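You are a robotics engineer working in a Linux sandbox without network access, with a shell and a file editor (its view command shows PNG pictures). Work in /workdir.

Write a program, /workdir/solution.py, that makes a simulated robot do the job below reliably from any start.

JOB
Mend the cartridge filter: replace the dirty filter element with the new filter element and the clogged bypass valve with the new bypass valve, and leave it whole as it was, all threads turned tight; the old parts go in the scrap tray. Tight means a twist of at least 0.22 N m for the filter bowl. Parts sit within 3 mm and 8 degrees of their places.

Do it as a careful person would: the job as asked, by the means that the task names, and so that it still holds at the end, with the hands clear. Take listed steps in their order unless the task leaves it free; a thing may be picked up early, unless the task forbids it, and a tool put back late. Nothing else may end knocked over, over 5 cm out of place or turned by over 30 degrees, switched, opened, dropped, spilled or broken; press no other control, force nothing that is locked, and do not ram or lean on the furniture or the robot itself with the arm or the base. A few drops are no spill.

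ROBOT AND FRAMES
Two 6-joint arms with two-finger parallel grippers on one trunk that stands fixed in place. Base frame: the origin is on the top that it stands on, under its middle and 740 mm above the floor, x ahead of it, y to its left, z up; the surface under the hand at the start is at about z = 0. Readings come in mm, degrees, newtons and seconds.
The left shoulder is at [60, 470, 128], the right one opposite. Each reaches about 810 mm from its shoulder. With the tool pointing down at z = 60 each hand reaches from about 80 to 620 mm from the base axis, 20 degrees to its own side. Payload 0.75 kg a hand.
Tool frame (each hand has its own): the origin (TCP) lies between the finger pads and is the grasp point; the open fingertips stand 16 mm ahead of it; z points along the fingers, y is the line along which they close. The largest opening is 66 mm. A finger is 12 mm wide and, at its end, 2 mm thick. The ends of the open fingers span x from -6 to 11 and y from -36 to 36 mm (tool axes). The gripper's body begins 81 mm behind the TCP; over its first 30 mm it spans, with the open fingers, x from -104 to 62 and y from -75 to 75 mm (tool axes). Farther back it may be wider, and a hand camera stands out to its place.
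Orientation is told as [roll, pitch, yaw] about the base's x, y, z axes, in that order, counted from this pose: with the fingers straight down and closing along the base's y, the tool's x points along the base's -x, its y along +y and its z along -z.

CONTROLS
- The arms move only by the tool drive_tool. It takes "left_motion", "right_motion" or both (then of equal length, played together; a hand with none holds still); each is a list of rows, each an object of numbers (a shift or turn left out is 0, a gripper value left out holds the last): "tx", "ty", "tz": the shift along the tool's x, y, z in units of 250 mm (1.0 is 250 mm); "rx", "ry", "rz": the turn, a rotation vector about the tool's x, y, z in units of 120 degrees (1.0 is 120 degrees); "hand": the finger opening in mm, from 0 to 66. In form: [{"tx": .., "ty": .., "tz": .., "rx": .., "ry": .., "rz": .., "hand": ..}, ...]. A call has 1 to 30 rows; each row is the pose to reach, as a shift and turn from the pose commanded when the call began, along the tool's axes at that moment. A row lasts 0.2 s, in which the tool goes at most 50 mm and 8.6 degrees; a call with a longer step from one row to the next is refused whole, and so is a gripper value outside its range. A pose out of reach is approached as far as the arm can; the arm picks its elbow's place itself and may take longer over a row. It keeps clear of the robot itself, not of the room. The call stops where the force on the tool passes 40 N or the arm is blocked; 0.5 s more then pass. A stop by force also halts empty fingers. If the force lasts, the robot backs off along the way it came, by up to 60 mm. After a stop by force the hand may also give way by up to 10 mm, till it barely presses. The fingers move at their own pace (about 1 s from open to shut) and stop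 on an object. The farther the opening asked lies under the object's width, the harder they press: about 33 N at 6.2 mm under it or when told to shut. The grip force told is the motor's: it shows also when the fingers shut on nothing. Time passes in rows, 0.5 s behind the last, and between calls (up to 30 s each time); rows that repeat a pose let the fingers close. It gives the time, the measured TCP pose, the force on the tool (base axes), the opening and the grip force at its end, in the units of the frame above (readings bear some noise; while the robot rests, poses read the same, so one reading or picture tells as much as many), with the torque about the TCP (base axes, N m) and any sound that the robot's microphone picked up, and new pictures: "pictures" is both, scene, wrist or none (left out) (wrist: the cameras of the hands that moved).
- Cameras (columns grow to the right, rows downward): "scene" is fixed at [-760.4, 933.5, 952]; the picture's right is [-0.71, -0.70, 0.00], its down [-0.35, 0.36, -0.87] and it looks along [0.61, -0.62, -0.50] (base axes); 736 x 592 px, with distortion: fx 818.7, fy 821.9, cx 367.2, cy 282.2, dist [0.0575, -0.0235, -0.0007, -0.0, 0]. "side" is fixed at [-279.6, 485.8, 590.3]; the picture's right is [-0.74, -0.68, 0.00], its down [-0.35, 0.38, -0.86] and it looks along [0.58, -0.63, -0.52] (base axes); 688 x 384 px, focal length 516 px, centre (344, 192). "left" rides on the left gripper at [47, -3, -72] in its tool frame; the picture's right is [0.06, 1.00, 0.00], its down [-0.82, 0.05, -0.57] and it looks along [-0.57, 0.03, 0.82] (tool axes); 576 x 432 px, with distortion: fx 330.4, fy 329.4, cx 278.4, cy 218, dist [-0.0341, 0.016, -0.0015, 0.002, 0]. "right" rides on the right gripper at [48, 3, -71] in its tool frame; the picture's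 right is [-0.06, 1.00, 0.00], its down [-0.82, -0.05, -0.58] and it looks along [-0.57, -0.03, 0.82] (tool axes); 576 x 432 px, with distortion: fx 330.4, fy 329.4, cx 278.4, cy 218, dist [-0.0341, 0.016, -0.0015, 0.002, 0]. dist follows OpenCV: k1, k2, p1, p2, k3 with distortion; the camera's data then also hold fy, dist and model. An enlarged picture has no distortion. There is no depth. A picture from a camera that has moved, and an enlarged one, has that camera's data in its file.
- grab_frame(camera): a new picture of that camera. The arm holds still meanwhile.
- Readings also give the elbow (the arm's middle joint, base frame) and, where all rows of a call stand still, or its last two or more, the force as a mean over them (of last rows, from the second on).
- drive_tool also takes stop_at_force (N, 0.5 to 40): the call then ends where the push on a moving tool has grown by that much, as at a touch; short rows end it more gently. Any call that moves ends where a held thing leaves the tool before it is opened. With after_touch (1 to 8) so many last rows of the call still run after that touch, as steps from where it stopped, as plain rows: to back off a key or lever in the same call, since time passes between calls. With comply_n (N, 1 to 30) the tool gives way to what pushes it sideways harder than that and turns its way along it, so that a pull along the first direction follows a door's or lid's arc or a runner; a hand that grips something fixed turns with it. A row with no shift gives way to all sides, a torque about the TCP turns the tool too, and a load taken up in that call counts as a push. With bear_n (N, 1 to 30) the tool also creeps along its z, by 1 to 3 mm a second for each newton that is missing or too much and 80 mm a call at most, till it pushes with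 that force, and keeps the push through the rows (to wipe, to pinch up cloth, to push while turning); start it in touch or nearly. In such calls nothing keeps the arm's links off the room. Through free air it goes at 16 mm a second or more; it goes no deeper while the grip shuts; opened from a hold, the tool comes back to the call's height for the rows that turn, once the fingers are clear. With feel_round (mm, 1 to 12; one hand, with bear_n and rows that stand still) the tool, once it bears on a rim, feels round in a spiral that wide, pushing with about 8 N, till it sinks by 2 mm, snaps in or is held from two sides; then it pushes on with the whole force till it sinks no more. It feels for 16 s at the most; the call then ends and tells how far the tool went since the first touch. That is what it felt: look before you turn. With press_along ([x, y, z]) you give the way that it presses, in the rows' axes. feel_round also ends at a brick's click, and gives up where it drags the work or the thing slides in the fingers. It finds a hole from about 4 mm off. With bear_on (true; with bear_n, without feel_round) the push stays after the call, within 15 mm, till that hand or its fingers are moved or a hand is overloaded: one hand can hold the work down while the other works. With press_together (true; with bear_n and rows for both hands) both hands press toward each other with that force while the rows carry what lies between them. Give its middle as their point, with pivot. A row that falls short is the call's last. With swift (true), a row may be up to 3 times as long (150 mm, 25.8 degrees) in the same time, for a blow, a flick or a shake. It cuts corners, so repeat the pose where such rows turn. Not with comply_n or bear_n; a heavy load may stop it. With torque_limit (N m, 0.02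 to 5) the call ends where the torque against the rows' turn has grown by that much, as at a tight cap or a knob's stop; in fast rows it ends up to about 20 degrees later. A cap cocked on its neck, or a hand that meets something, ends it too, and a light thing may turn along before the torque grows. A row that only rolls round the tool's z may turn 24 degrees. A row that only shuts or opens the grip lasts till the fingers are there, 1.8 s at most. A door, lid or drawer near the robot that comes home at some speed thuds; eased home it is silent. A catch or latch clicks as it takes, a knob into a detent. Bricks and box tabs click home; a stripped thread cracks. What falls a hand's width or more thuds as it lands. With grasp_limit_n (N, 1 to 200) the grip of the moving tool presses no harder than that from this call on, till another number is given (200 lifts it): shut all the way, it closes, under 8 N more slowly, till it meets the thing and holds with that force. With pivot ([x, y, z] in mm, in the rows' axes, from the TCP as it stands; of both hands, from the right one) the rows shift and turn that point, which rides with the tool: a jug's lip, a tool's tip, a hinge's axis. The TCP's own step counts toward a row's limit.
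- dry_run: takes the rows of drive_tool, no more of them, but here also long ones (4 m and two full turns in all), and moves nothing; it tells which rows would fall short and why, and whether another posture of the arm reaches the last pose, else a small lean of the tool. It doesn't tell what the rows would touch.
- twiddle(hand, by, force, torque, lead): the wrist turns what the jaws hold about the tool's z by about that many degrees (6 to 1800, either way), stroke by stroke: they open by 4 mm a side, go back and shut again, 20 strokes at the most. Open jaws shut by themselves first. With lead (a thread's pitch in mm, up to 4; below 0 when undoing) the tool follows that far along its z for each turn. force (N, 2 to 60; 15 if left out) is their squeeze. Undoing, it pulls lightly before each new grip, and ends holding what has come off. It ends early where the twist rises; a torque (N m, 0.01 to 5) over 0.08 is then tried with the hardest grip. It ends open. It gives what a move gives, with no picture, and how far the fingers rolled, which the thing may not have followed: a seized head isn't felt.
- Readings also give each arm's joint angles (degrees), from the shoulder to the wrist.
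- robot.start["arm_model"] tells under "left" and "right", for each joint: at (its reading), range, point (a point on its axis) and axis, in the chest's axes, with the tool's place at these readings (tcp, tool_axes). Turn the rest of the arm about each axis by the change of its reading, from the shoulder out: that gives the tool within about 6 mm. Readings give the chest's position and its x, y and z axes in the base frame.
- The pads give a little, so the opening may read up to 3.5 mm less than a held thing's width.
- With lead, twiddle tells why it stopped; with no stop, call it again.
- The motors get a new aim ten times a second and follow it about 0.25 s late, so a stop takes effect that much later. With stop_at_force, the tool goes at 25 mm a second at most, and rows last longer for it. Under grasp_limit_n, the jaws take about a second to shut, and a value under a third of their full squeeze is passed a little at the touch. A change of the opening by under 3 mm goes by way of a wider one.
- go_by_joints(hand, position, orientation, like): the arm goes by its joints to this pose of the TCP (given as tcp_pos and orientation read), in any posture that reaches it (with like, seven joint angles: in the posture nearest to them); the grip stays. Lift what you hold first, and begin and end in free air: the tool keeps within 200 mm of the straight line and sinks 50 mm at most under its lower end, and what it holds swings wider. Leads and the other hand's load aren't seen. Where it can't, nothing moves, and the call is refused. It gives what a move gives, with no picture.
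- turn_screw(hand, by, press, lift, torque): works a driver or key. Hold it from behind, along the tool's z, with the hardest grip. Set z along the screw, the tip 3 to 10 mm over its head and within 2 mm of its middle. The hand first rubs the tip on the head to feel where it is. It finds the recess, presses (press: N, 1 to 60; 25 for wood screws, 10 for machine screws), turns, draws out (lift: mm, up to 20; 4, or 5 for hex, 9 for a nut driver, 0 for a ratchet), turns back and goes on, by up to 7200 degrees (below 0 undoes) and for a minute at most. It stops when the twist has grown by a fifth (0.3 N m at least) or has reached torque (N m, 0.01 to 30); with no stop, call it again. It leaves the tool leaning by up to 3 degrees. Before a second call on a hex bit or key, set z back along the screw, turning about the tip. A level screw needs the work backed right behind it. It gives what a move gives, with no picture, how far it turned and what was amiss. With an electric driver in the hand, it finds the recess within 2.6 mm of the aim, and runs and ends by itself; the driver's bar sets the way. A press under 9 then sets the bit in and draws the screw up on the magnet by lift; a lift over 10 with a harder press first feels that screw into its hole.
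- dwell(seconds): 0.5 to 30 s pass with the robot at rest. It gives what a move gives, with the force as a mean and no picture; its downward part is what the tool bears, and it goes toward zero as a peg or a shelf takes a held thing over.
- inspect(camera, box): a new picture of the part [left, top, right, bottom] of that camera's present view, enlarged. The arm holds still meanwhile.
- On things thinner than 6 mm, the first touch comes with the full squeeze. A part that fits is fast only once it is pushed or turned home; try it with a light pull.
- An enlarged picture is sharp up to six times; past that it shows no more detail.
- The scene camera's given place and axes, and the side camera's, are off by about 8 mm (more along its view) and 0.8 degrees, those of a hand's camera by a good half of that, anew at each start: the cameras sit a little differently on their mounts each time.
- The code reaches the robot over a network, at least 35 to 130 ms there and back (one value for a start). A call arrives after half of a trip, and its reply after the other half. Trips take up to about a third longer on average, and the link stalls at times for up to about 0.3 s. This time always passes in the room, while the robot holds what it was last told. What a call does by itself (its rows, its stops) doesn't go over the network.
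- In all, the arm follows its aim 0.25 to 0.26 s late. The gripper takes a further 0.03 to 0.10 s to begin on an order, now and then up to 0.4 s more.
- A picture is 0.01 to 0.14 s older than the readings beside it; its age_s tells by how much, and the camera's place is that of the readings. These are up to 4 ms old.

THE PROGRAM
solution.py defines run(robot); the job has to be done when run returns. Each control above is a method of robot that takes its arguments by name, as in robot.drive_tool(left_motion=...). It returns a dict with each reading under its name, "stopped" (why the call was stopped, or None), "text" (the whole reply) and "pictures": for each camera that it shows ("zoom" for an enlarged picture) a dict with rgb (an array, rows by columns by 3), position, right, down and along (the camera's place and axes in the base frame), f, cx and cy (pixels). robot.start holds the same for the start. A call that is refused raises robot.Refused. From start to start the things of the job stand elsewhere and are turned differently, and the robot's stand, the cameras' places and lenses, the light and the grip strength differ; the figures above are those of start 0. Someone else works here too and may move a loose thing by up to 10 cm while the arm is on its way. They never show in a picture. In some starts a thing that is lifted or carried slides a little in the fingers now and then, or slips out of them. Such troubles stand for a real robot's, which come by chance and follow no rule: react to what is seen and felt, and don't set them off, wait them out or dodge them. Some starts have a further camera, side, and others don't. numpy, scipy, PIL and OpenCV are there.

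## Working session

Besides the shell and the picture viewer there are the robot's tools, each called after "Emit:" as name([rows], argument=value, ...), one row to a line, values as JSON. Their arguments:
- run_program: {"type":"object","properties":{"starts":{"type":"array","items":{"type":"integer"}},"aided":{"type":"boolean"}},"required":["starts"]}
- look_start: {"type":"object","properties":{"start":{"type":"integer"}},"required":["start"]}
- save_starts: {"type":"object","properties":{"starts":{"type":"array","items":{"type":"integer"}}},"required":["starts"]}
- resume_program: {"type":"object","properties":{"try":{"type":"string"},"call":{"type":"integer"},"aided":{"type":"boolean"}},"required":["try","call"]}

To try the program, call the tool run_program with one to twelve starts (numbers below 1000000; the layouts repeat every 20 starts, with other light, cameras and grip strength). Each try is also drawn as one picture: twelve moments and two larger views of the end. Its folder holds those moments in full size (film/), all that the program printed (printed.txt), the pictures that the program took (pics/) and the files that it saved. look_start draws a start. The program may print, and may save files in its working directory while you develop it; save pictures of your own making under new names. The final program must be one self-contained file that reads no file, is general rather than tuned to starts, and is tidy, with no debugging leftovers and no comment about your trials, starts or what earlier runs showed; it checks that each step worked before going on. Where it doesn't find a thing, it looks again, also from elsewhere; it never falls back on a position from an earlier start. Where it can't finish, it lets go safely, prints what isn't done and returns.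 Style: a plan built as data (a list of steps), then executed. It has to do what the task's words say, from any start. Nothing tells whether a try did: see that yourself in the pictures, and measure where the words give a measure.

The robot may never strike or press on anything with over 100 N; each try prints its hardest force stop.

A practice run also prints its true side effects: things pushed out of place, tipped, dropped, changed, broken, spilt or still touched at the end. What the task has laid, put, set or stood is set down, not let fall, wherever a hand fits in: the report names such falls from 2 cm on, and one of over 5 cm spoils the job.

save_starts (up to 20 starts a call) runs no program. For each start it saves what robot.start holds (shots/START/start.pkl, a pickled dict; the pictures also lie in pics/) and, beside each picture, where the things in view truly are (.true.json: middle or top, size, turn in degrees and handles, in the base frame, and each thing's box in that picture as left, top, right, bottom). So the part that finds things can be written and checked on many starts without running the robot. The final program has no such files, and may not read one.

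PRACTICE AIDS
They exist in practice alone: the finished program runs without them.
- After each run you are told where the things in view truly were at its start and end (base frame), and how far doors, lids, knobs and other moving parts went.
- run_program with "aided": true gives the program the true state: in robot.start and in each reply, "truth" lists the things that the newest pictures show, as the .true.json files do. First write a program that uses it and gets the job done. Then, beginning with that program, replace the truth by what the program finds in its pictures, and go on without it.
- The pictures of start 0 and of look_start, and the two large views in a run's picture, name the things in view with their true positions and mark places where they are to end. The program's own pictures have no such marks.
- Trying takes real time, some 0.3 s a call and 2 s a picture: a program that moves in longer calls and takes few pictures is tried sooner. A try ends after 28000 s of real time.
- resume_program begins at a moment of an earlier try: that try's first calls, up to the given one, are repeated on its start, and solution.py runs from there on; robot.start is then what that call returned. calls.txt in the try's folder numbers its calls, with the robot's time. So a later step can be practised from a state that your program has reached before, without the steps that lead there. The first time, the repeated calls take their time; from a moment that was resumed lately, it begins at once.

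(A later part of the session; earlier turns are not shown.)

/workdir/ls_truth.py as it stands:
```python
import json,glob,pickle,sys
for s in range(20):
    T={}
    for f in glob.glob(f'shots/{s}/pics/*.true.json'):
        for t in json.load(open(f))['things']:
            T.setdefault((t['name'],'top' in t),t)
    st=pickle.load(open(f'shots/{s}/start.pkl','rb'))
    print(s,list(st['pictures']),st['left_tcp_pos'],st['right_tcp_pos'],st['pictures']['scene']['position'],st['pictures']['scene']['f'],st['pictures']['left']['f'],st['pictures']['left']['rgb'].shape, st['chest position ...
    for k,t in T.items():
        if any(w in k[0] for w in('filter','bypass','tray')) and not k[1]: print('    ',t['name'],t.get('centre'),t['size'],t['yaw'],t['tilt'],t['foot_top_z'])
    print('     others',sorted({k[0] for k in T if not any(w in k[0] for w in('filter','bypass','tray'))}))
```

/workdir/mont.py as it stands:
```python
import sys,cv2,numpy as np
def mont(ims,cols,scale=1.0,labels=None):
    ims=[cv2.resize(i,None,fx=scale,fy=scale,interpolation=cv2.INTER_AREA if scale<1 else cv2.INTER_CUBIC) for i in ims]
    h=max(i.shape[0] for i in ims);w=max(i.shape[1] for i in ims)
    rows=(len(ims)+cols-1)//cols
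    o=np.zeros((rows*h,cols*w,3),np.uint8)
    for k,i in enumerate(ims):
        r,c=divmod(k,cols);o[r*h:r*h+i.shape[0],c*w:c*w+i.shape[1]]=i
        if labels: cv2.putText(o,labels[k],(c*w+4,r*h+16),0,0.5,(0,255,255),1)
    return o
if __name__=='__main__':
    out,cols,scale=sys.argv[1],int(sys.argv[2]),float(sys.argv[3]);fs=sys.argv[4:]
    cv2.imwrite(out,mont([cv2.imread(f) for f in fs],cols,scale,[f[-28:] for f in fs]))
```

View /workdir/v/a.jpg

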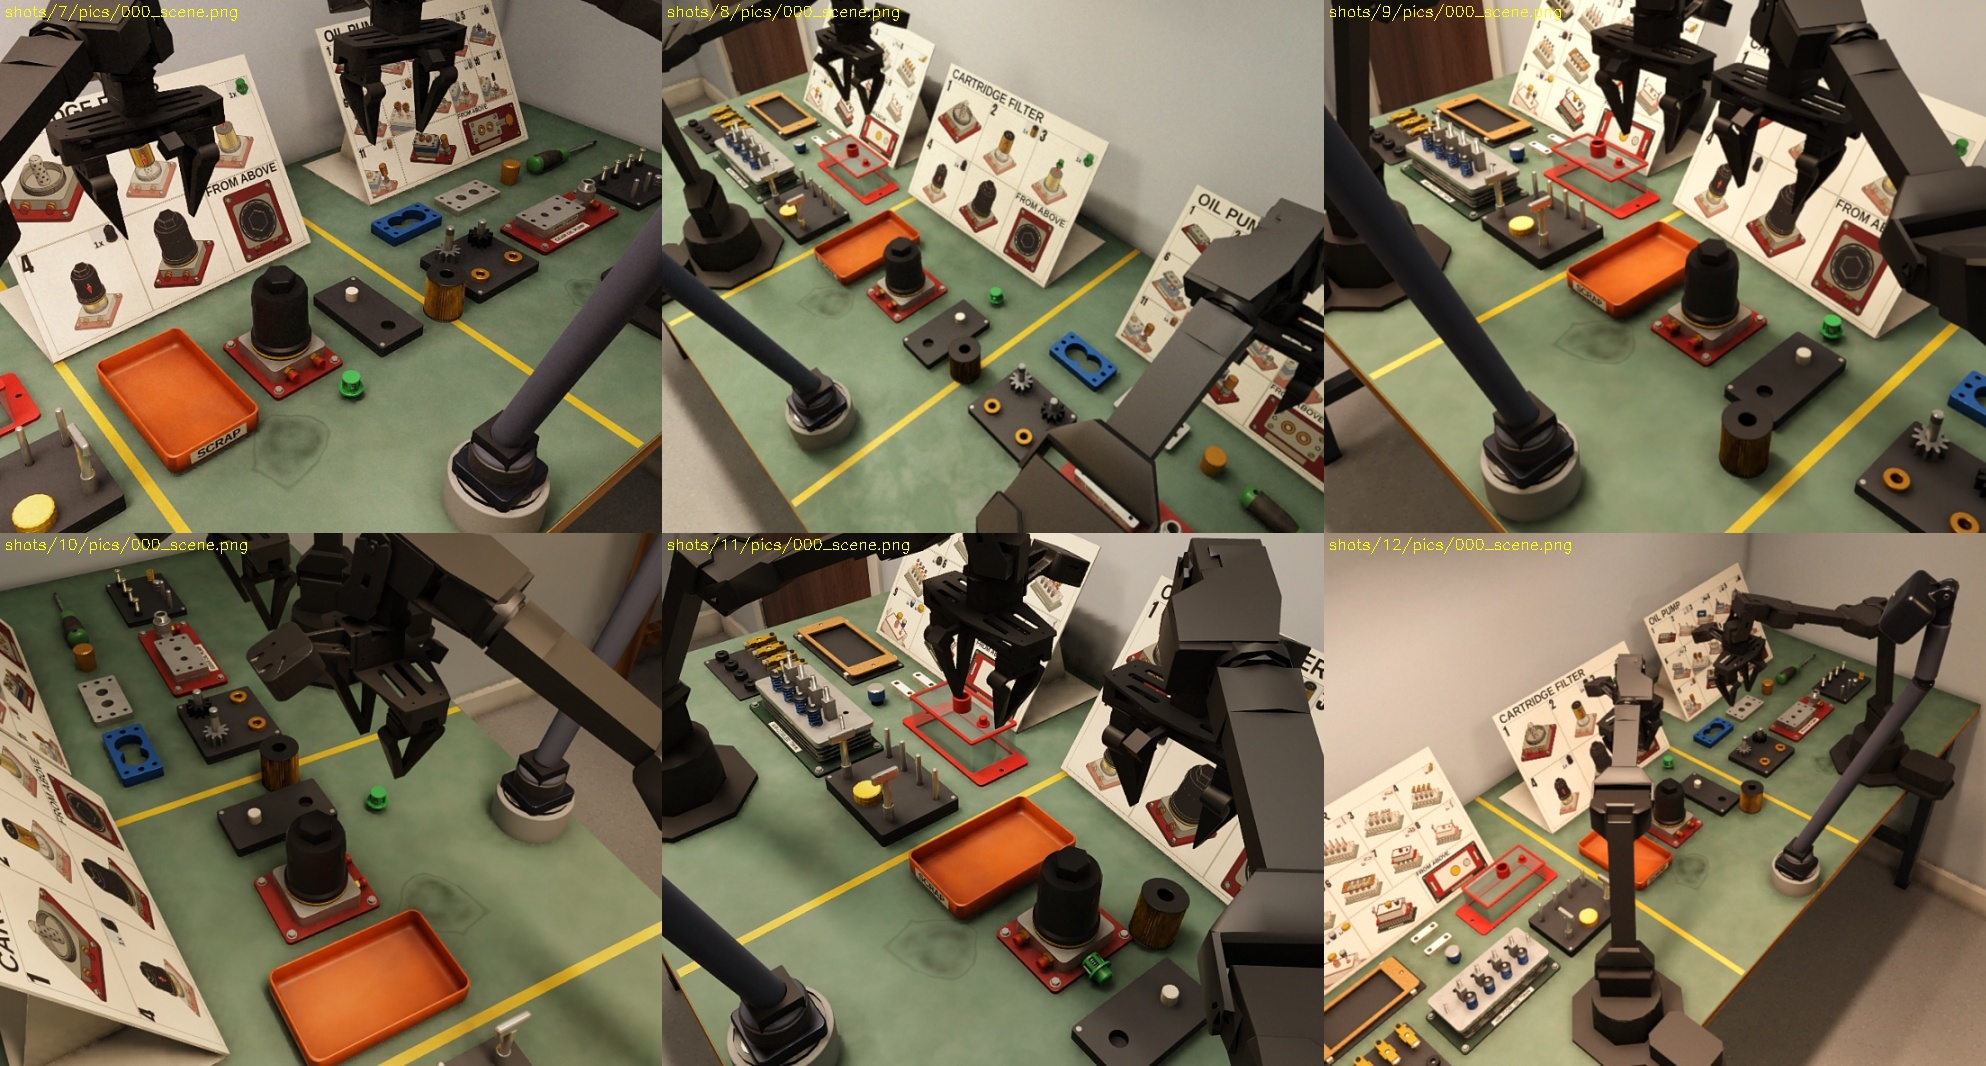

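View /workdir/v/b.jpg

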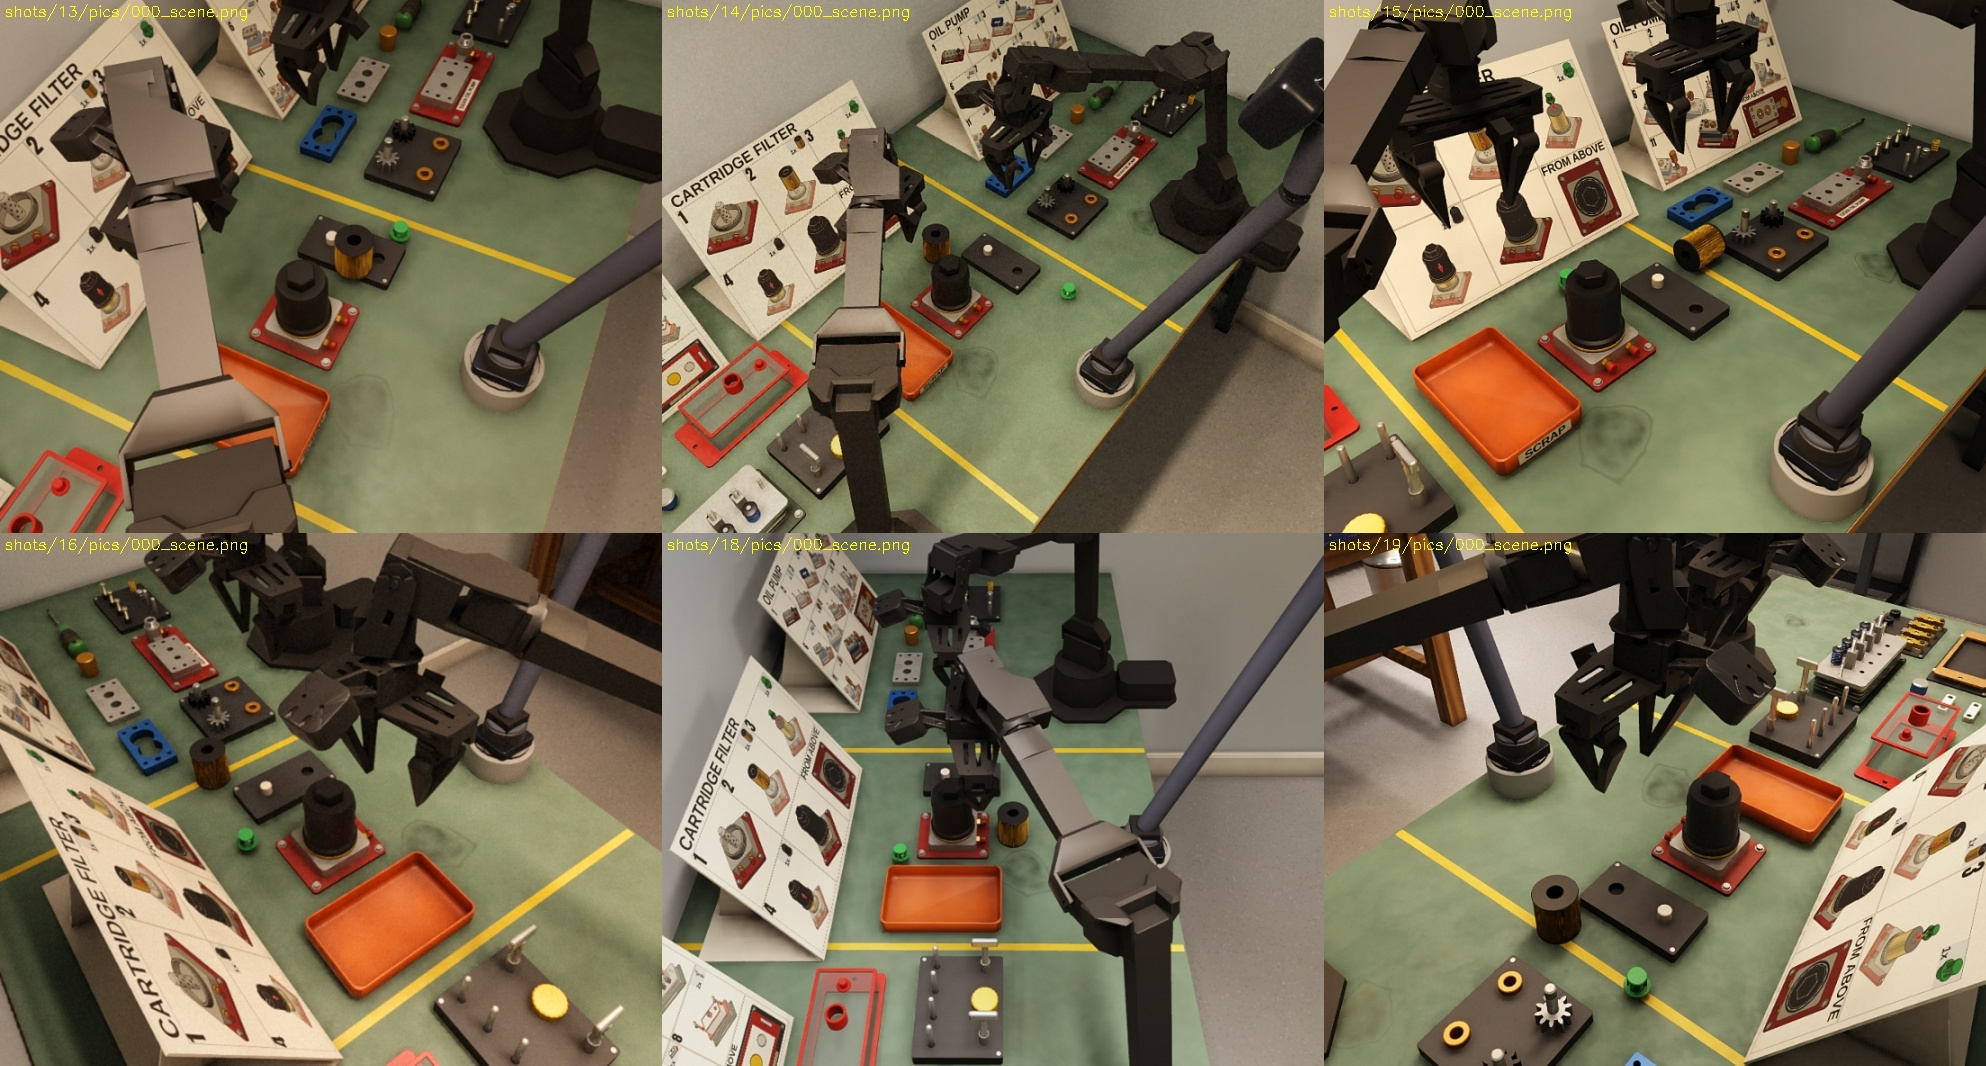

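```bash
cd /workdir; cat > solution.py <<'E'
import numpy as np
def run(robot):
    for box in ([265,60,510,330],[300,80,400,180],[350,110,450,210],[400,130,500,230],[270,160,370,260],[220,250,330,360],[340,300,400,360],[260,320,380,430]):
        r=robot.inspect(camera='scene',box=box)
        print(r['text'][:300],{k:v for k,v in r['pictures']['zoom'].items() if k!='rgb'},r['pictures']['zoom']['rgb'].shape)
    print(dir(robot))
E
```

```text
(no output)
```

Emit:
run_program(starts=[8], aided=true)

```text
start 8: the program ran to its end; ended at 1 s after 8 calls; force stops 0; side effects: none; picture: runs/002_start8/film.png
truly, at the start (base frame, mm): new filter element middle [230.0, -79.0, 31.0], turned 77.0 degrees; new bypass valve middle [376.0, 4.0, 15.0], turned 118.0 degrees; filter bowl middle [265.0, 138.0, 78.0], turned -90.0 degrees; scrap tray top [275.0, 282.0, 4.0], turned -90.0 degrees; cover screw middle [270.0, -560.0, 24.0], turned -90.0 degrees; knurled relief cap middle [390.0, -457.0, 19.0], turned -90.0 degrees; tall wing nut middle [204.0, 415.0, 62.0], turned -90.0 degrees; cover screw middle [270.0, -598.0, 24.0], turned -90.0 degrees; dowel pin middle [210.0, -560.0, 25.0], turned -90.0 degrees; pushrod middle [276.0, 410.0, 39.0], turned -90.0 degrees; scrap tray middle [275.0, 282.0, 15.0], turned -90.0 degrees; dowel pin middle [210.0, -598.0, 25.0], turned -90.0 degrees; cover screw middle [270.0, -636.0, 24.0], turned -90.0 degrees; green cross screwdriver middle [385.0, -613.0, 15.0], turned -90.0 degrees; pushrod middle [276.0, 450.0, 39.0], turned -90.0 degrees; pump cover middle [390.0, -348.0, 6.0], turned -90.0 degrees
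truly, at the end (base frame, mm): new filter element middle [230.0, -79.0, 31.0], turned 77.0 degrees; new bypass valve middle [376.0, 4.0, 15.0], turned 118.0 degrees; filter bowl middle [265.0, 138.0, 78.0], turned -90.0 degrees; scrap tray top [275.0, 282.0, 4.0], turned -90.0 degrees; cover screw middle [270.0, -560.0, 24.0], turned -90.0 degrees; knurled relief cap middle [390.0, -457.0, 19.0], turned -90.0 degrees; tall wing nut middle [204.0, 415.0, 62.0], turned -90.0 degrees; cover screw middle [270.0, -598.0, 24.0], turned -90.0 degrees; dowel pin middle [210.0, -560.0, 25.0], turned -90.0 degrees; pushrod middle [276.0, 410.0, 39.0], turned -90.0 degrees; scrap tray middle [275.0, 282.0, 15.0], turned -90.0 degrees; dowel pin middle [210.0, -598.0, 25.0], turned -90.0 degrees; cover screw middle [270.0, -636.0, 24.0], turned -90.0 degrees; green cross screwdriver middle [385.0, -613.0, 15.0], turned -90.0 degrees; pushrod middle [276.0, 450.0, 39.0], turned -90.0 degrees; pump cover middle [390.0, -348.0, 6.0], turned -90.0 degrees
 and cy of its own {'position': array([-160.8, -571.6,  876.6]), 'right': array([ 0.75  , -0.6614,  0.    ]), 'down': array([-0.447 , -0.5069, -0.737 ]), 'along': array([ 0.4875,  0.5528, -0.6759]), 'f': 4089.6, 'cx': 470.0, 'cy': 1193.9, 'age_s': 0.044} (589, 736, 3)
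5.94 times; it has an f, cx and cy of its own {'position': array([-160.8, -571.6,  876.6]), 'right': array([ 0.75  , -0.6614,  0.    ]), 'down': array([-0.447 , -0.5069, -0.737 ]), 'along': array([ 0.4875,  0.5528, -0.6759]), 'f': 4079.2, 'cx': 173.3, 'cy': 1015.4, 'age_s': 0.057} (589, 736, 3)
5.93 times; it has an f, cx and cy of its own {'position': array([-160.8, -571.6,  876.6]), 'right': array([ 0.75  , -0.6614,  0.    ]), 'down': array([-0.447 , -0.5069, -0.737 ]), 'along': array([ 0.4875,  0.5528, -0.6759]), 'f': 4072.4, 'cx': -122.2, 'cy': 896.5, 'age_s': 0.071} (589, 736, 3)
5.92 times; it has an f, cx and cy of its own {'position': array([-160.8, -571.6,  876.6]), 'right': array([ 0.75  , -0.6614,  0.    ]), 'down': array([-0.447 , -0.5069, -0.737 ]), 'along': array([ 0.4875,  0.5528, -0.6759]), 'f': 4065.5, 'cx': 647.0, 'cy': 719.6, 'age_s': 0.084} (589, 736, 3)
5.37 times; it has an f, cx and cy of its own {'position': array([-160.8, -571.6,  876.6]), 'right': array([ 0.75  , -0.6614,  0.    ]), 'down': array([-0.447 , -0.5069, -0.737 ]), 'along': array([ 0.4875,  0.5528, -0.6759]), 'f': 3688.1, 'cx': 862.4, 'cy': 172.4, 'age_s': 0.087} (589, 736, 3)
9.86 times; it has an f, cx and cy of its own {'position': array([-160.8, -571.6,  876.6]), 'right': array([ 0.75  , -0.6614,  0.    ]), 'down': array([-0.447 , -0.5069, -0.737 ]), 'along': array([ 0.4875,  0.5528, -0.6759]), 'f': 6768.3, 'cx': 340.4, 'cy': -175.2, 'age_s': 0.044} (589, 736, 3)
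5.39 times; it has an f, cx and cy of its own {'position': array([-160.8, -571.6,  876.6]), 'right': array([ 0.75  , -0.6614,  0.    ]), 'down': array([-0.447 , -0.5069, -0.737 ]), 'along': array([ 0.4875,  0.5528, -0.6759]), 'f': 3696.5, 'cx': 621.9, 'cy': -202.7, 'age_s': 0.057} (589, 736, 3)
['Refused', '__class__', '__delattr__', '__dict__', '__dir__', '__doc__', '__eq__', '__firstlineno__', '__format__', '__ge__', '__getattr__', '__getattribute__', '__getstate__', '__gt__', '__hash__', '__init__', '__init_subclass__', '__le__', '__lt__', '__module__', '__ne__', '__new__', '__reduce__', '__reduce_ex__', '__repr__', '__setattr__', '__sizeof__', '__static_attributes__', '__str__', '__subclasshook__', '__weakref__', '_answer', '_n', 'start']
```

Emit:
save_starts(starts=[20,24,31,33,51,104,1011,555555])

```text
shots/20: start.pkl, pics/000_scene.true.json, pics/000_right.true.json, pics/000_left.true.json, pics/000_side.true.json
shots/24: start.pkl, pics/000_scene.true.json, pics/000_right.true.json, pics/000_left.true.json, pics/000_side.true.json
shots/31: start.pkl, pics/000_scene.true.json, pics/000_right.true.json, pics/000_left.true.json, pics/000_side.true.json
shots/33: start.pkl, pics/000_scene.true.json, pics/000_right.true.json, pics/000_left.true.json, pics/000_side.true.json
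shots/51: start.pkl, pics/000_scene.true.json, pics/000_right.true.json, pics/000_left.true.json, pics/000_side.true.json
shots/104: start.pkl, pics/000_scene.true.json, pics/000_right.true.json, pics/000_left.true.json, pics/000_side.true.json
shots/1011: start.pkl, pics/000_scene.true.json, pics/000_right.true.json, pics/000_left.true.json, pics/000_side.true.json
shots/555555: start.pkl, pics/000_scene.true.json, pics/000_right.true.json, pics/000_left.true.json, pics/000_side.true.json
```

```bash
cd /workdir; ls -R runs | head -50; cat runs/002_start8/calls.txt; sed -i 's/for s in range(20)/for s in map(int,sys.argv[1:])/' ls_truth.py; python3 ls_truth.py 0 20 4 24 104 11 31 51 1011 13 33 15 555555 | grep -v others; python3 mont.py v/a.jpg 3 0.9 runs/002_start8/pics/00[2-8]*zoom*.png
```

```text
runs:
002_start8

runs/002_start8:
calls.txt
film
film.png
pics
printed.txt
solution.py

runs/002_start8/film:
00_0s.png
01_0s.png
02_0s.png
03_0s.png
04_0s.png
05_0s.png
06_1s.png
07_1s.png
08_1s.png
09_1s.png
10_1s.png
11_1s.png

runs/002_start8/pics:
000_left.json
000_left.png
000_right.json
000_right.png
000_scene.json
000_scene.png
000_side.json
000_side.png
001_zoom.json
001_zoom.png
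002_zoom.json
002_zoom.png
003_zoom.json
003_zoom.png
004_zoom.json
004_zoom.png
005_zoom.json
005_zoom.png
006_zoom.json
006_zoom.png
007_zoom.json
007_zoom.png
008_zoom.json
008_zoom.png
1 0.1 s inspect
2 0.2 s inspect
3 0.3 s inspect
4 0.3 s inspect
5 0.4 s inspect
6 0.5 s inspect
7 0.6 s inspect
8 0.7 s inspect
0 ['scene', 'right', 'left', 'side'] [311.8, 166.3, 279.0] [263.4, -117.8, 315.4] [-760.4  933.5  952. ] 818.7 330.4 (432, 576, 3) [-0.0, 0.1, 128.1]
     new filter element [409.0, 33.0, 31.0] [54.0, 54.0, 62.0] 11.0 0 [0.0, 62.0]
     new bypass valve [205.0, -206.0, 15.0] [30.0, 30.0, 30.0] 15.0 0 [0.0, 30.0]
     filter bowl [315.0, 38.0, 78.0] [76.0, 76.0, 104.0] -90.0 0 [26.0, 130.0]
     scrap tray [325.0, 183.0, 15.0] [115.0, 190.0, 30.0] -90.0 0 [0.0, 30.0]
20 ['scene', 'right', 'left', 'side'] [317.3, 155.3, 278.5] [269.7, -102.2, 306.7] [-130.7  518.2  702.3] 726.9 330.4 (432, 576, 3) [0.1, 0.2, 128.1]
     new filter element [409.0, 33.0, 31.0] [54.0, 54.0, 62.0] 11.0 0 [0.0, 62.0]
     new bypass valve [205.0, -206.0, 15.0] [30.0, 30.0, 30.0] 15.0 0 [0.0, 30.0]
     filter bowl [315.0, 38.0, 78.0] [76.0, 76.0, 104.0] -90.0 0 [26.0, 130.0]
     scrap tray [325.0, 183.0, 15.0] [115.0, 190.0, 30.0] -90.0 0 [0.0, 30.0]
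     cartridge filter leaflet [609.0, 8.0, 133.0] [420.0, 193.0, 265.0] -87.0 0 [0.0, 265.0]
4 ['scene', 'right', 'left', 'side'] [326.4, 134.8, 278.5] [327.1, -132.3, 278.7] [-188.5 -272.3  721.7] 815.9 330.4 (432, 576, 3) [-0.1, -0.2, 128.1]
     new filter element [390.0, -39.0, 26.0] [54.0, 54.0, 62.0] 110.0 90 [-7.0, 59.0]
     new bypass valve [356.0, -138.0, 15.0] [30.0, 30.0, 30.0] -166.0 0 [0.0, 30.0]
     filter bowl [265.0, 38.0, 78.0] [76.0, 76.0, 104.0] -90.0 0 [26.0, 130.0]
     scrap tray [275.0, 183.0, 15.0] [115.0, 190.0, 30.0] -90.0 0 [0.0, 30.0]
     cartridge filter leaflet [537.0, 4.0, 133.0] [420.0, 193.0, 265.0] -99.0 0 [0.0, 265.0]
24 ['scene', 'right', 'left', 'side'] [328.0, 131.1, 278.8] [327.0, -133.0, 278.5] [ -91.3 -305.3  769.7] 816.3 330.4 (432, 576, 3) [0.0, -0.1, 128.1]
     new filter element [390.0, -40.0, 26.0] [54.0, 54.0, 62.0] 110.0 90 [-7.0, 59.0]
     new bypass valve [356.0, -138.0, 15.0] [30.0, 30.0, 30.0] -166.0 0 [0.0, 30.0]
     filter bowl [265.0, 38.0, 78.0] [76.0, 76.0, 104.0] -90.0 0 [26.0, 130.0]
     scrap tray [275.0, 182.0, 15.0] [115.0, 190.0, 30.0] -90.0 0 [0.0, 30.0]
     cartridge filter leaflet [537.0, 4.0, 133.0] [420.0, 193.0, 265.0] -99.0 0 [0.0, 265.0]
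104 ['scene', 'right', 'left', 'side'] [327.1, 133.3, 278.6] [276.6, -81.8, 278.5] [-122.9 -369.6  703.6] 818.7 330.4 (432, 576, 3) [-0.1, 0.1, 128.0]
     new filter element [390.0, -40.0, 26.0] [54.0, 54.0, 62.0] 110.0 90 [-7.0, 59.0]
     new bypass valve [356.0, -138.0, 15.0] [30.0, 30.0, 30.0] -166.0 0 [0.0, 30.0]
     filter bowl [265.0, 38.0, 78.0] [76.0, 76.0, 104.0] -90.0 0 [26.0, 130.0]
     scrap tray [275.0, 182.0, 15.0] [115.0, 190.0, 30.0] -90.0 0 [0.0, 30.0]
     cartridge filter leaflet [537.0, 4.0, 133.0] [420.0, 193.0, 265.0] -99.0 0 [0.0, 265.0]
11 ['scene', 'right', 'left', 'side'] [283.8, 51.1, 278.4] [308.1, -172.8, 278.6] [-106.2 -451.   680.8] 818.7 330.4 (432, 576, 3) [-0.1, 0.1, 128.2]
     new filter element [402.0, -122.0, 34.0] [54.0, 54.0, 62.0] -98.0 7 [-1.0, 69.0]
     new bypass valve [306.0, -125.0, 15.0] [30.0, 30.0, 30.0] 138.0 81 [-5.0, 35.0]
     filter bowl [315.0, -62.0, 78.0] [76.0, 76.0, 104.0] -90.0 0 [26.0, 130.0]
     scrap tray [325.0, 82.0, 15.0] [115.0, 190.0, 30.0] -90.0 0 [0.0, 30.0]
     cartridge filter leaflet [604.0, -44.0, 133.0] [420.0, 193.0, 265.0] -94.0 0 [0.0, 265.0]
31 ['scene', 'right', 'left', 'side'] [282.9, 55.3, 278.4] [333.3, -251.7, 279.1] [-153.5 -502.5  647.7] 818.7 330.4 (432, 576, 3) [-0.1, -0.1, 128.0]
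     new filter element [402.0, -122.0, 34.0] [54.0, 54.0, 62.0] -98.0 7 [-1.0, 69.0]
     new bypass valve [306.0, -125.0, 15.0] [30.0, 30.0, 30.0] 138.0 81 [-5.0, 35.0]
     filter bowl [315.0, -62.0, 78.0] [76.0, 76.0, 104.0] -90.0 0 [26.0, 130.0]
     scrap tray [325.0, 82.0, 15.0] [115.0, 190.0, 30.0] -90.0 0 [0.0, 30.0]
51 ['scene', 'right', 'left', 'side'] [278.5, 74.9, 278.9] [307.2, -174.3, 278.8] [ -23.3 -431.8  752.7] 818.7 330.4 (432, 576, 3) [0.1, -0.1, 128.1]
     new filter element [402.0, -122.0, 34.0] [54.0, 54.0, 62.0] -98.0 7 [-1.0, 69.0]
     new bypass valve [306.0, -125.0, 15.0] [30.0, 30.0, 30.0] 138.0 81 [-5.0, 35.0]
     filter bowl [315.0, -62.0, 78.0] [76.0, 76.0, 104.0] -90.0 0 [26.0, 130.0]
     scrap tray [325.0, 83.0, 15.0] [115.0, 190.0, 30.0] -90.0 0 [0.0, 30.0]
     cartridge filter leaflet [604.0, -44.0, 133.0] [420.0, 193.0, 265.0] -94.0 0 [0.0, 265.0]
1011 ['scene', 'right', 'left', 'side'] [279.8, 70.6, 278.8] [308.7, -171.8, 314.3] [-250.2 -527.5 1022.7] 818.7 330.4 (432, 576, 3) [-0.1, -0.1, 127.9]
     new filter element [402.0, -122.0, 34.0] [54.0, 54.0, 62.0] -98.0 7 [-1.0, 69.0]
     new bypass valve [306.0, -125.0, 15.0] [30.0, 30.0, 30.0] 138.0 81 [-5.0, 35.0]
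     filter bowl [315.0, -62.0, 78.0] [76.0, 76.0, 104.0] -90.0 0 [26.0, 130.0]
     scrap tray [325.0, 82.0, 15.0] [115.0, 190.0, 30.0] -90.0 0 [0.0, 30.0]
     cartridge filter leaflet [604.0, -44.0, 133.0] [420.0, 193.0, 265.0] -94.0 0 [0.0, 265.0]
13 ['scene', 'right', 'left', 'side'] [325.1, 137.6, 278.7] [322.1, -144.1, 278.8] [  6.8 453.7 842.7] 772.7 330.4 (432, 576, 3) [-0.1, 0.0, 127.9]
     new filter element [240.0, -71.0, 47.0] [54.0, 54.0, 62.0] -100.0 0 [16.0, 78.0]
     new bypass valve [202.0, -155.0, 15.0] [30.0, 30.0, 30.0] -119.0 0 [0.0, 30.0]
     filter bowl [265.0, 38.0, 78.0] [76.0, 76.0, 104.0] -90.0 0 [26.0, 130.0]
     scrap tray [275.0, 183.0, 15.0] [115.0, 190.0, 30.0] -90.0 0 [0.0, 30.0]
     cartridge filter leaflet [577.0, 6.0, 133.0] [420.0, 193.0, 265.0] -89.0 0 [0.0, 265.0]
33 ['scene', 'right', 'left', 'side'] [307.2, 174.9, 279.3] [272.8, -95.0, 278.8] [-189.8  404.8  775.4] 818.7 330.4 (432, 576, 3) [0.1, 0.0, 128.0]
     new filter element [240.0, -71.0, 47.0] [54.0, 54.0, 62.0] -100.0 0 [16.0, 78.0]
     new bypass valve [202.0, -155.0, 15.0] [30.0, 30.0, 30.0] -119.0 0 [0.0, 30.0]
     filter bowl [265.0, 38.0, 78.0] [76.0, 76.0, 104.0] -90.0 0 [26.0, 130.0]
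     scrap tray [275.0, 182.0, 15.0] [115.0, 190.0, 30.0] -90.0 0 [0.0, 30.0]
15 ['scene', 'right', 'left', 'side'] [315.8, 158.6, 279.0] [271.1, -98.3, 278.7] [-189.3  427.7  611.5] 734.9 330.4 (432, 576, 3) [-0.1, 0.1, 128.0]
     new filter element [347.0, -197.0, 26.0] [54.0, 54.0, 62.0] -179.0 90 [-12.0, 64.0]
     new bypass valve [435.0, -12.0, 15.0] [30.0, 30.0, 30.0] -121.0 0 [0.0, 30.0]
     filter bowl [315.0, 38.0, 78.0] [76.0, 76.0, 104.0] -90.0 0 [26.0, 130.0]
     scrap tray [325.0, 183.0, 15.0] [115.0, 190.0, 30.0] -90.0 0 [0.0, 30.0]
555555 ['scene', 'right', 'left', 'side'] [323.5, 141.2, 278.8] [269.8, -101.3, 278.2] [-71.8 335.7 780.2] 793.2 330.4 (432, 576, 3) [-0.1, -0.1, 127.9]
     new filter element [347.0, -197.0, 26.0] [54.0, 54.0, 62.0] -179.0 90 [-12.0, 64.0]
     new bypass valve [435.0, -12.0, 15.0] [30.0, 30.0, 30.0] -121.0 0 [0.0, 30.0]
     filter bowl [315.0, 38.0, 78.0] [76.0, 76.0, 104.0] -90.0 0 [26.0, 130.0]
     scrap tray [325.0, 183.0, 15.0] [115.0, 190.0, 30.0] -90.0 0 [0.0, 30.0]
     cartridge filter leaflet [593.0, -4.0, 133.0] [420.0, 193.0, 265.0] -88.0 0 [0.0, 265.0]
```

View /workdir/v/a.jpg

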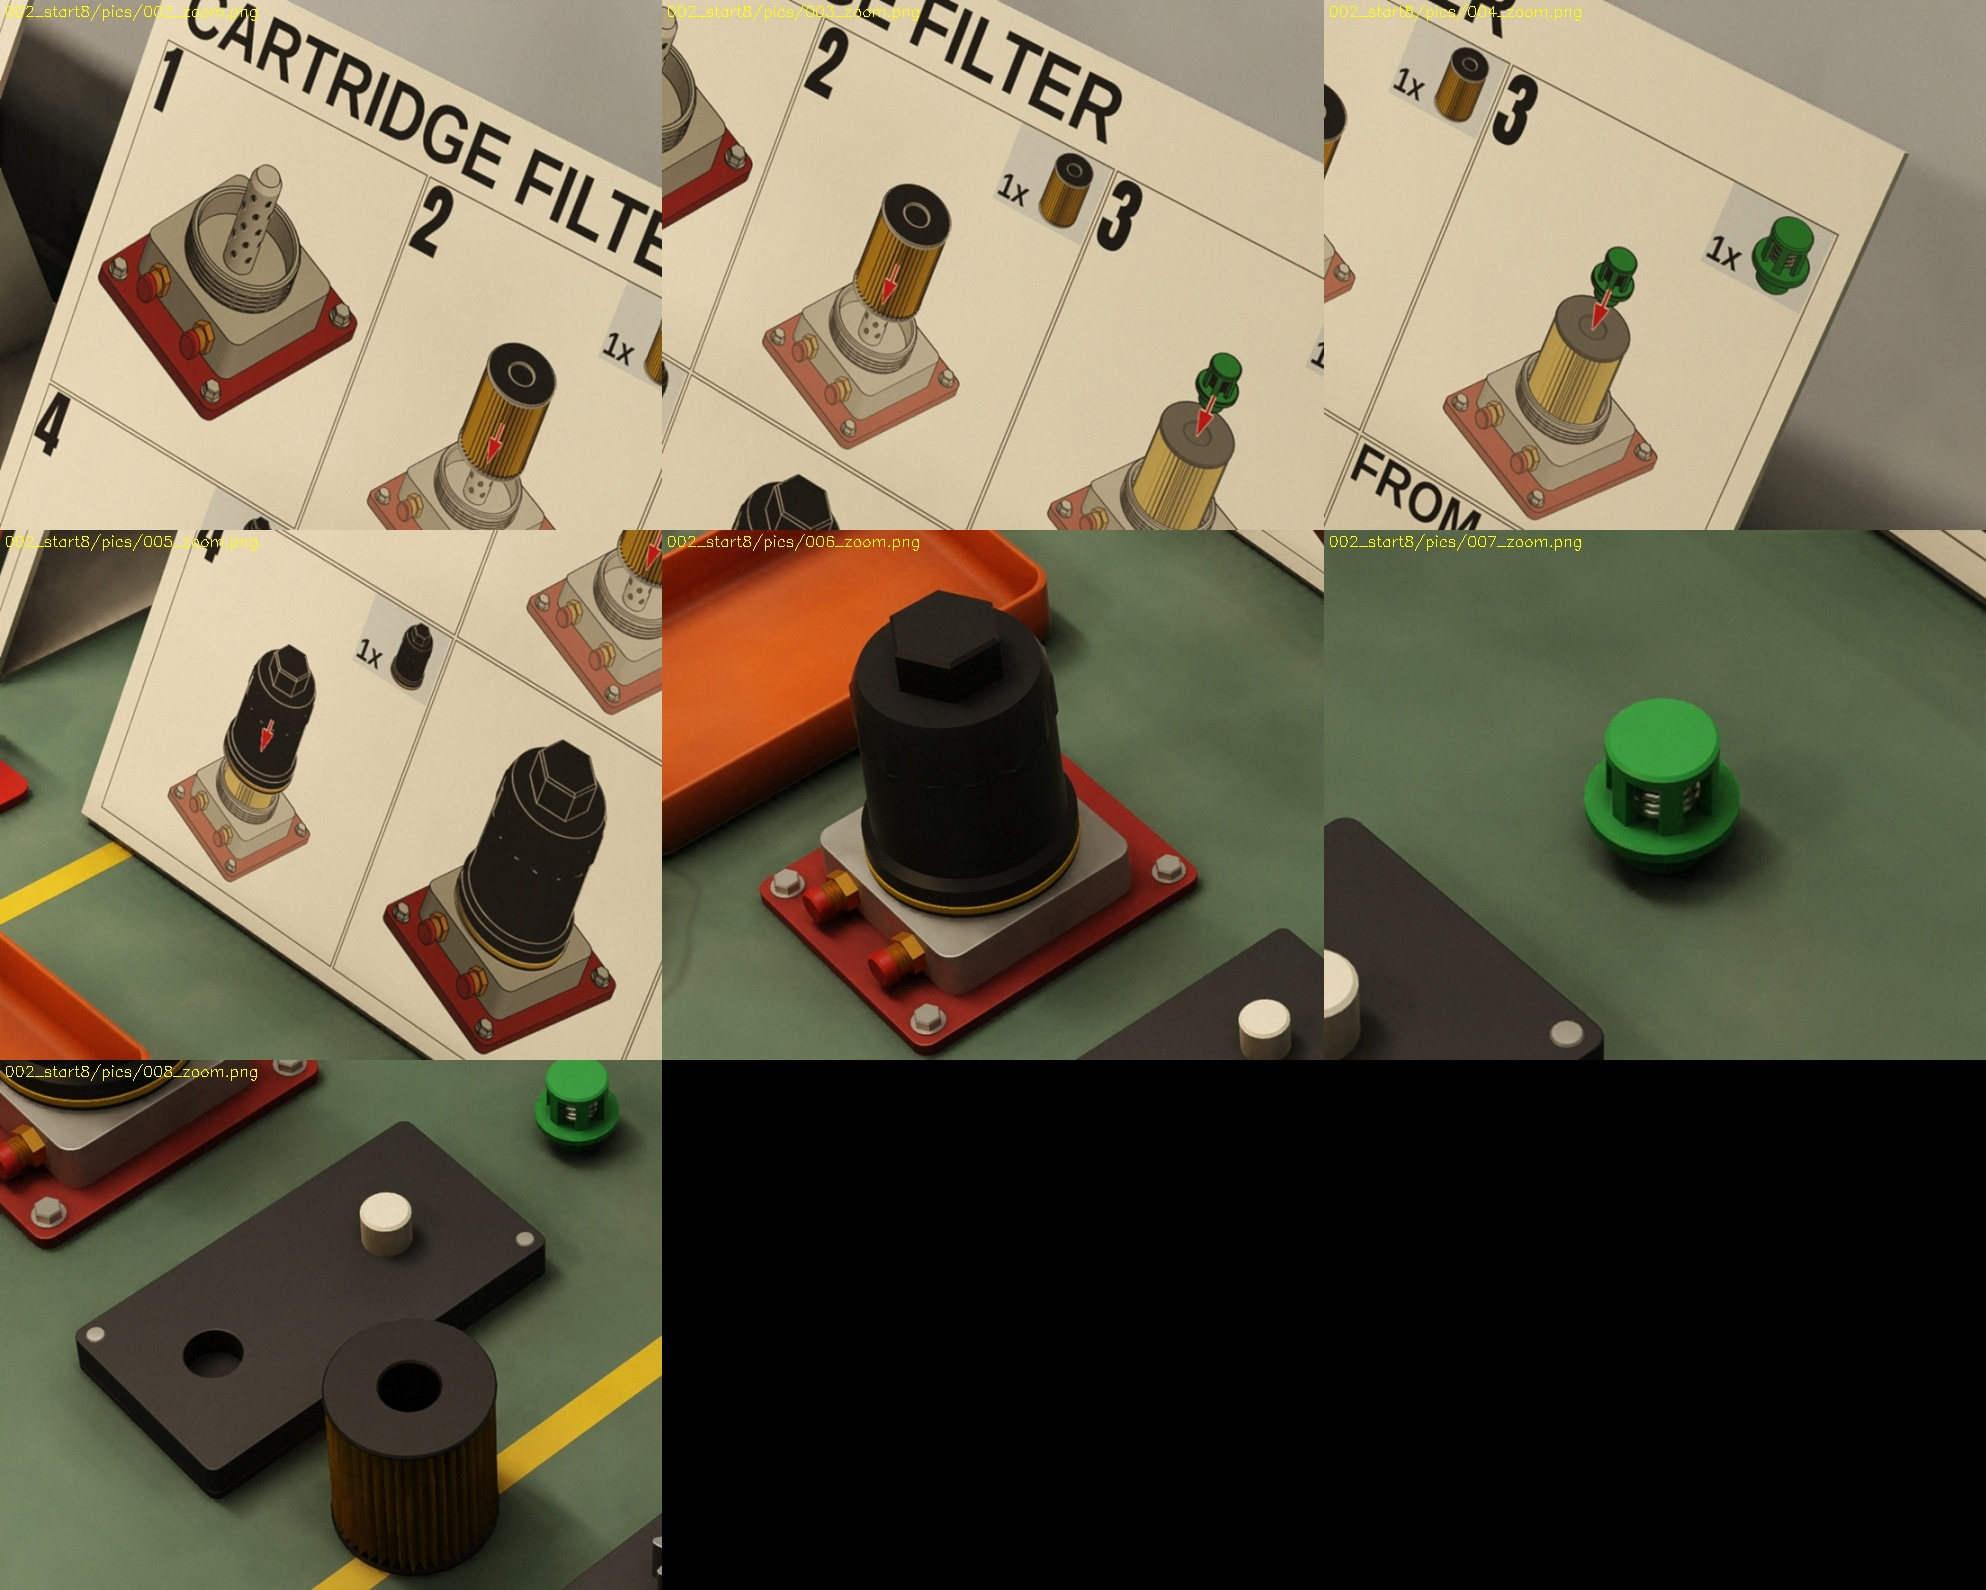

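```bash
cd /workdir; mkdir -p exp; cat > exp/base.py <<'E'
import numpy as np, pickle, cv2
from scipy.spatial.transform import Rotation as Rot
R0=np.diag([-1.,1,-1])
def rpy(r,p,y): return Rot.from_euler('xyz',[r,p,y],degrees=True).as_matrix()@R0
def to_rpy(R): return Rot.from_matrix(R@R0).as_euler('xyz',degrees=True)
LOG=[]
class A:
    def __init__(s,robot,side):
        s.robot,s.side=robot,side; s.r=robot.start
        s.cp,s.cR=s.p.copy(),s.R.copy()
    p=property(lambda s:np.array(s.r[s.side+'_tcp_pos']))
    R=property(lambda s:rpy(*s.r[s.side+'_orientation']))
    def log(s,tag):
        d={k:v for k,v in s.r.items() if k!='pictures'}
        d['pictures']={c:{k:(v if k!='rgb' else cv2.imencode('.png',v[...,::-1])[1]) for k,v in p.items()} for c,p in s.r.get('pictures',{}).items()}
        d.update(tag=tag,side=s.side,cp=s.cp.copy(),cR=s.cR.copy()); LOG.append(d)
        r=s.r;h=s.side
        if h+'_tcp_pos' in r:
            print(tag,h,'t',r['time'],'cmd',s.cp.round(1),to_rpy(s.cR).round(1),'read',r[h+'_tcp_pos'],r[h+'_orientation'],'F',r[h+'_wrist_force'],'M',r[h+'_moment'],'gap',r[h+'_finger_gap'],r[h+'_grip_force'],r['stopped'])
    def go(s,p,R=None,hand=None,step=30,deg=8,hold=0,tag='go',**kw):
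        R=s.cR if R is None else R; p=np.array(p,float)
        d=s.cR.T@(p-s.cp); w=Rot.from_matrix(s.cR.T@R).as_rotvec(degrees=True)
        n=max(1,int(np.ceil(max(np.linalg.norm(d)/step,np.linalg.norm(w)/deg))))
        n=min(n,30-hold)
        rows=[]
        for i in list(range(1,n+1))+[n]*hold:
            v=np.r_[d/250,w/120]*i/n
            row=dict(zip(('tx','ty','tz','rx','ry','rz'),map(float,v)))
            if hand is not None: row['hand']=hand
            rows.append(row)
        s.r=s.robot.drive_tool(**{s.side+'_motion':rows},**kw)
        s.cp,s.cR=p,R
        s.log(tag)
        return s.r
    def zoom(s,cam,box,tag='zoom'):
        r=s.robot.inspect(camera=cam,box=[int(b) for b in box]); old=s.r
        s.r=dict(old,pictures=r['pictures'],cam=cam,truth=r.get('truth')); s.log(tag); s.r=old
        return r
    def zoom_at(s,cam,P,half,tag='zoom'):
        c=s.robot.start['pictures'][cam]; d=np.array(P)-c['position']; z=d@c['along']
        u,v=c['cx']+c['f']*d@c['right']/z,c['cy']+c['f']*d@c['down']/z; h=c['f']*half/z
        H,W=c['rgb'].shape[:2]
        return s.zoom(cam,[max(0,u-h),max(0,v-h),min(W,u+h),min(H,v+h)],tag)
def save(): pickle.dump(LOG,open('log.pkl','wb'))
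E
cat > exp/e1.py <<'E'
def run(robot):
    try:
        L,Rr=A(robot,'left'),A(robot,'right')
        T={t['name']:t for t in robot.start['truth']}
        B=np.array(T['filter bowl']['centre'])*[1,1,0]
        L.log('start')
        Rr.go([250,-330,300],rpy(0,0,0))
        r=L.go(B+[60,60,250],rpy(0,0,0),pictures='wrist'); print(r['text']); print(r.keys())
        r=L.zoom('left',[0,0,576,432]); print(r['text'],r.keys())
        L.zoom('left',[100,100,200,200]);L.zoom('left',[350,100,450,200])
        L.go(L.cp,hand=30,pictures='wrist')
        L.go(L.cp,hand=0,pictures='wrist')
        L.zoom('left',[215,90,315,190])
        L.zoom_at('side',L.p+[0,0,50],100)
        L.zoom_at('scene',L.p+[0,0,50],100)
        L.go(L.cp,hand=66)
        print(robot.dry_run(left_motion=[dict(ty=-1.5)]))
        print(robot.dry_run(left_motion=[dict(ty=0.1)]))
        L.go(B+[0,60,200],rpy(0,20,0),pictures='wrist')
        for ax in range(3):
            for sg in (1,-1):
                for i in range(8):
                    L.go(L.cp+np.eye(3)[ax]*sg*1.0,tag='fine')
    finally: save()
E
cat exp/base.py exp/e1.py > solution.py
```

```text
(no output)
```

Emit:
run_program(starts=[7], aided=true)

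```text
start 7: the program ran to its end; ended at 46 s after 62 calls; force stops 0; side effects: none; picture: runs/004_start7/film.png
truly, at the start (base frame, mm): new filter element middle [253.0, -192.0, 31.0], turned -157.0 degrees; new bypass valve middle [209.0, 13.0, 15.0], turned -53.0 degrees; filter bowl middle [315.0, 38.0, 78.0], turned -90.0 degrees; scrap tray top [325.0, 183.0, 4.0], turned -90.0 degrees; tall wing nut middle [254.0, 316.0, 62.0], turned -90.0 degrees; pushrod middle [326.0, 311.0, 39.0], turned -90.0 degrees; scrap tray middle [325.0, 183.0, 15.0], turned -90.0 degrees; pushrod middle [326.0, 351.0, 39.0], turned -90.0 degrees; oil filler cap middle [254.0, 371.0, 30.0], turned -90.0 degrees; pushrod middle [326.0, 391.0, 39.0], turned -90.0 degrees; tall wing nut middle [254.0, 426.0, 62.0], turned -90.0 degrees; long-shafted drive gear middle [322.0, -271.0, 39.0], turned -90.0 degrees; bronze bush middle [258.0, -271.0, 15.0], turned -90.0 degrees; pushrod middle [326.0, 431.0, 39.0], turned -90.0 degrees; cartridge filter leaflet middle [585.0, 63.0, 133.0], turned -87.0 degrees; clear rocker cover middle [450.0, 418.0, 43.0], turned -90.0 degrees
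truly, at the end (base frame, mm): new filter element middle [253.0, -192.0, 31.0], turned -157.0 degrees; new bypass valve middle [209.0, 13.0, 15.0], turned -53.0 degrees; filter bowl middle [315.0, 38.0, 78.0], turned -90.0 degrees; scrap tray top [325.0, 183.0, 4.0], turned -90.0 degrees; scrap tray middle [325.0, 183.0, 15.0], turned -90.0 degrees; tall wing nut middle [254.0, 316.0, 62.0], turned -90.0 degrees; pushrod middle [326.0, 311.0, 39.0], turned -90.0 degrees; bronze bush middle [258.0, -343.0, 15.0], turned -90.0 degrees; black idler gear middle [322.0, -343.0, 31.0], turned -90.0 degrees; long-shafted drive gear middle [322.0, -271.0, 39.0], turned -90.0 degrees; bronze bush middle [258.0, -271.0, 15.0], turned -90.0 degrees; cartridge filter leaflet middle [585.0, 63.0, 133.0], turned -87.0 degrees; pushrod middle [326.0, 351.0, 39.0], turned -90.0 degrees; oil filler cap middle [254.0, 371.0, 30.0], turned -90.0 degrees; gear housing middle [440.0, -302.0, 9.0], turned -90.0 degrees; tall wing nut middle [254.0, 426.0, 62.0], turned -90.0 degrees
gap 66.0 0.1 None
fine left t 34.7 cmd [315.  98. 201.] [ 0. 20.  0.] read [317.6, 98.6, 202.0] [0.0, 19.8, 0.2] F [-5.6, 6.3, -3.3] M [-0.08, -0.15, 0.06] gap 66.0 0.0 None
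fine left t 35.5 cmd [315.  98. 202.] [ 0. 20.  0.] read [317.6, 98.6, 202.1] [0.0, 19.8, 0.2] F [-4.5, 4.2, -1.9] M [-0.09, -0.2, 0.02] gap 66.0 0.0 None
fine left t 36.2 cmd [315.  98. 203.] [ 0. 20.  0.] read [317.2, 98.9, 202.5] [0.2, 19.9, 0.3] F [-3.6, 5.5, -2.8] M [-0.08, -0.14, 0.09] gap 66.0 0.1 None
fine left t 37.0 cmd [315.  98. 204.] [ 0. 20.  0.] read [316.7, 98.7, 202.5] [0.2, 19.9, 0.3] F [-2.8, 3.3, -2.4] M [-0.05, -0.14, 0.06] gap 66.0 0.0 None
fine left t 37.7 cmd [315.  98. 205.] [ 0. 20.  0.] read [316.4, 99.0, 203.9] [0.2, 20.0, 0.2] F [-4.4, 5.1, -2.6] M [-0.09, -0.14, 0.06] gap 66.0 0.0 None
fine left t 38.5 cmd [315.  98. 206.] [ 0. 20.  0.] read [316.4, 98.8, 205.1] [0.2, 20.0, 0.3] F [-4.4, 5.1, -2.9] M [-0.08, -0.14, 0.06] gap 66.0 0.0 None
fine left t 39.2 cmd [315.  98. 207.] [ 0. 20.  0.] read [316.4, 98.7, 205.2] [0.2, 20.0, 0.2] F [-4.1, 5.1, -2.7] M [-0.1, -0.16, 0.06] gap 66.0 0.0 None
fine left t 40.0 cmd [315.  98. 208.] [ 0. 20.  0.] read [316.9, 98.7, 208.9] [0.0, 19.8, 0.1] F [-5.2, 6.2, -3.4] M [-0.05, -0.14, 0.06] gap 66.0 0.0 None
fine left t 40.7 cmd [315.  98. 207.] [ 0. 20.  0.] read [316.9, 98.6, 209.1] [0.0, 19.8, 0.1] F [-2.8, 3.7, -1.0] M [0.02, -0.06, 0.01] gap 66.0 0.1 None
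fine left t 41.5 cmd [315.  98. 206.] [ 0. 20.  0.] read [317.1, 98.3, 208.9] [-0.1, 19.7, 0.1] F [1.5, -1.5, 2.2] M [0.18, 0.09, -0.06] gap 66.0 0.1 None
fine left t 42.2 cmd [315.  98. 205.] [ 0. 20.  0.] read [317.1, 98.3, 208.7] [-0.1, 19.7, 0.1] F [1.0, -1.8, 1.5] M [0.19, 0.06, -0.05] gap 66.0 0.0 None
fine left t 43.0 cmd [315.  98. 204.] [ 0. 20.  0.] read [317.1, 97.7, 207.5] [-0.1, 19.7, 0.2] F [1.1, -0.7, 2.1] M [0.13, 0.08, -0.07] gap 66.0 0.1 None
fine left t 43.8 cmd [315.  98. 203.] [ 0. 20.  0.] read [316.5, 98.1, 204.7] [0.1, 19.9, 0.3] F [2.0, -2.9, 3.3] M [0.15, 0.12, -0.02] gap 66.0 0.0 None
fine left t 44.5 cmd [315.  98. 202.] [ 0. 20.  0.] read [316.6, 98.1, 204.2] [0.1, 19.9, 0.3] F [1.2, -1.7, 2.6] M [0.11, 0.14, -0.03] gap 66.0 0.0 None
fine left t 45.3 cmd [315.  98. 201.] [ 0. 20.  0.] read [316.6, 97.9, 203.3] [0.1, 19.9, 0.3] F [2.0, -2.5, 3.0] M [0.14, 0.12, -0.05] gap 66.0 0.0 None
fine left t 46.0 cmd [315.  98. 200.] [ 0. 20.  0.] read [316.6, 97.6, 202.3] [0.0, 19.9, 0.3] F [1.8, -2.0, 2.2] M [0.13, 0.09, -0.06] gap 66.0 0.0 None
```

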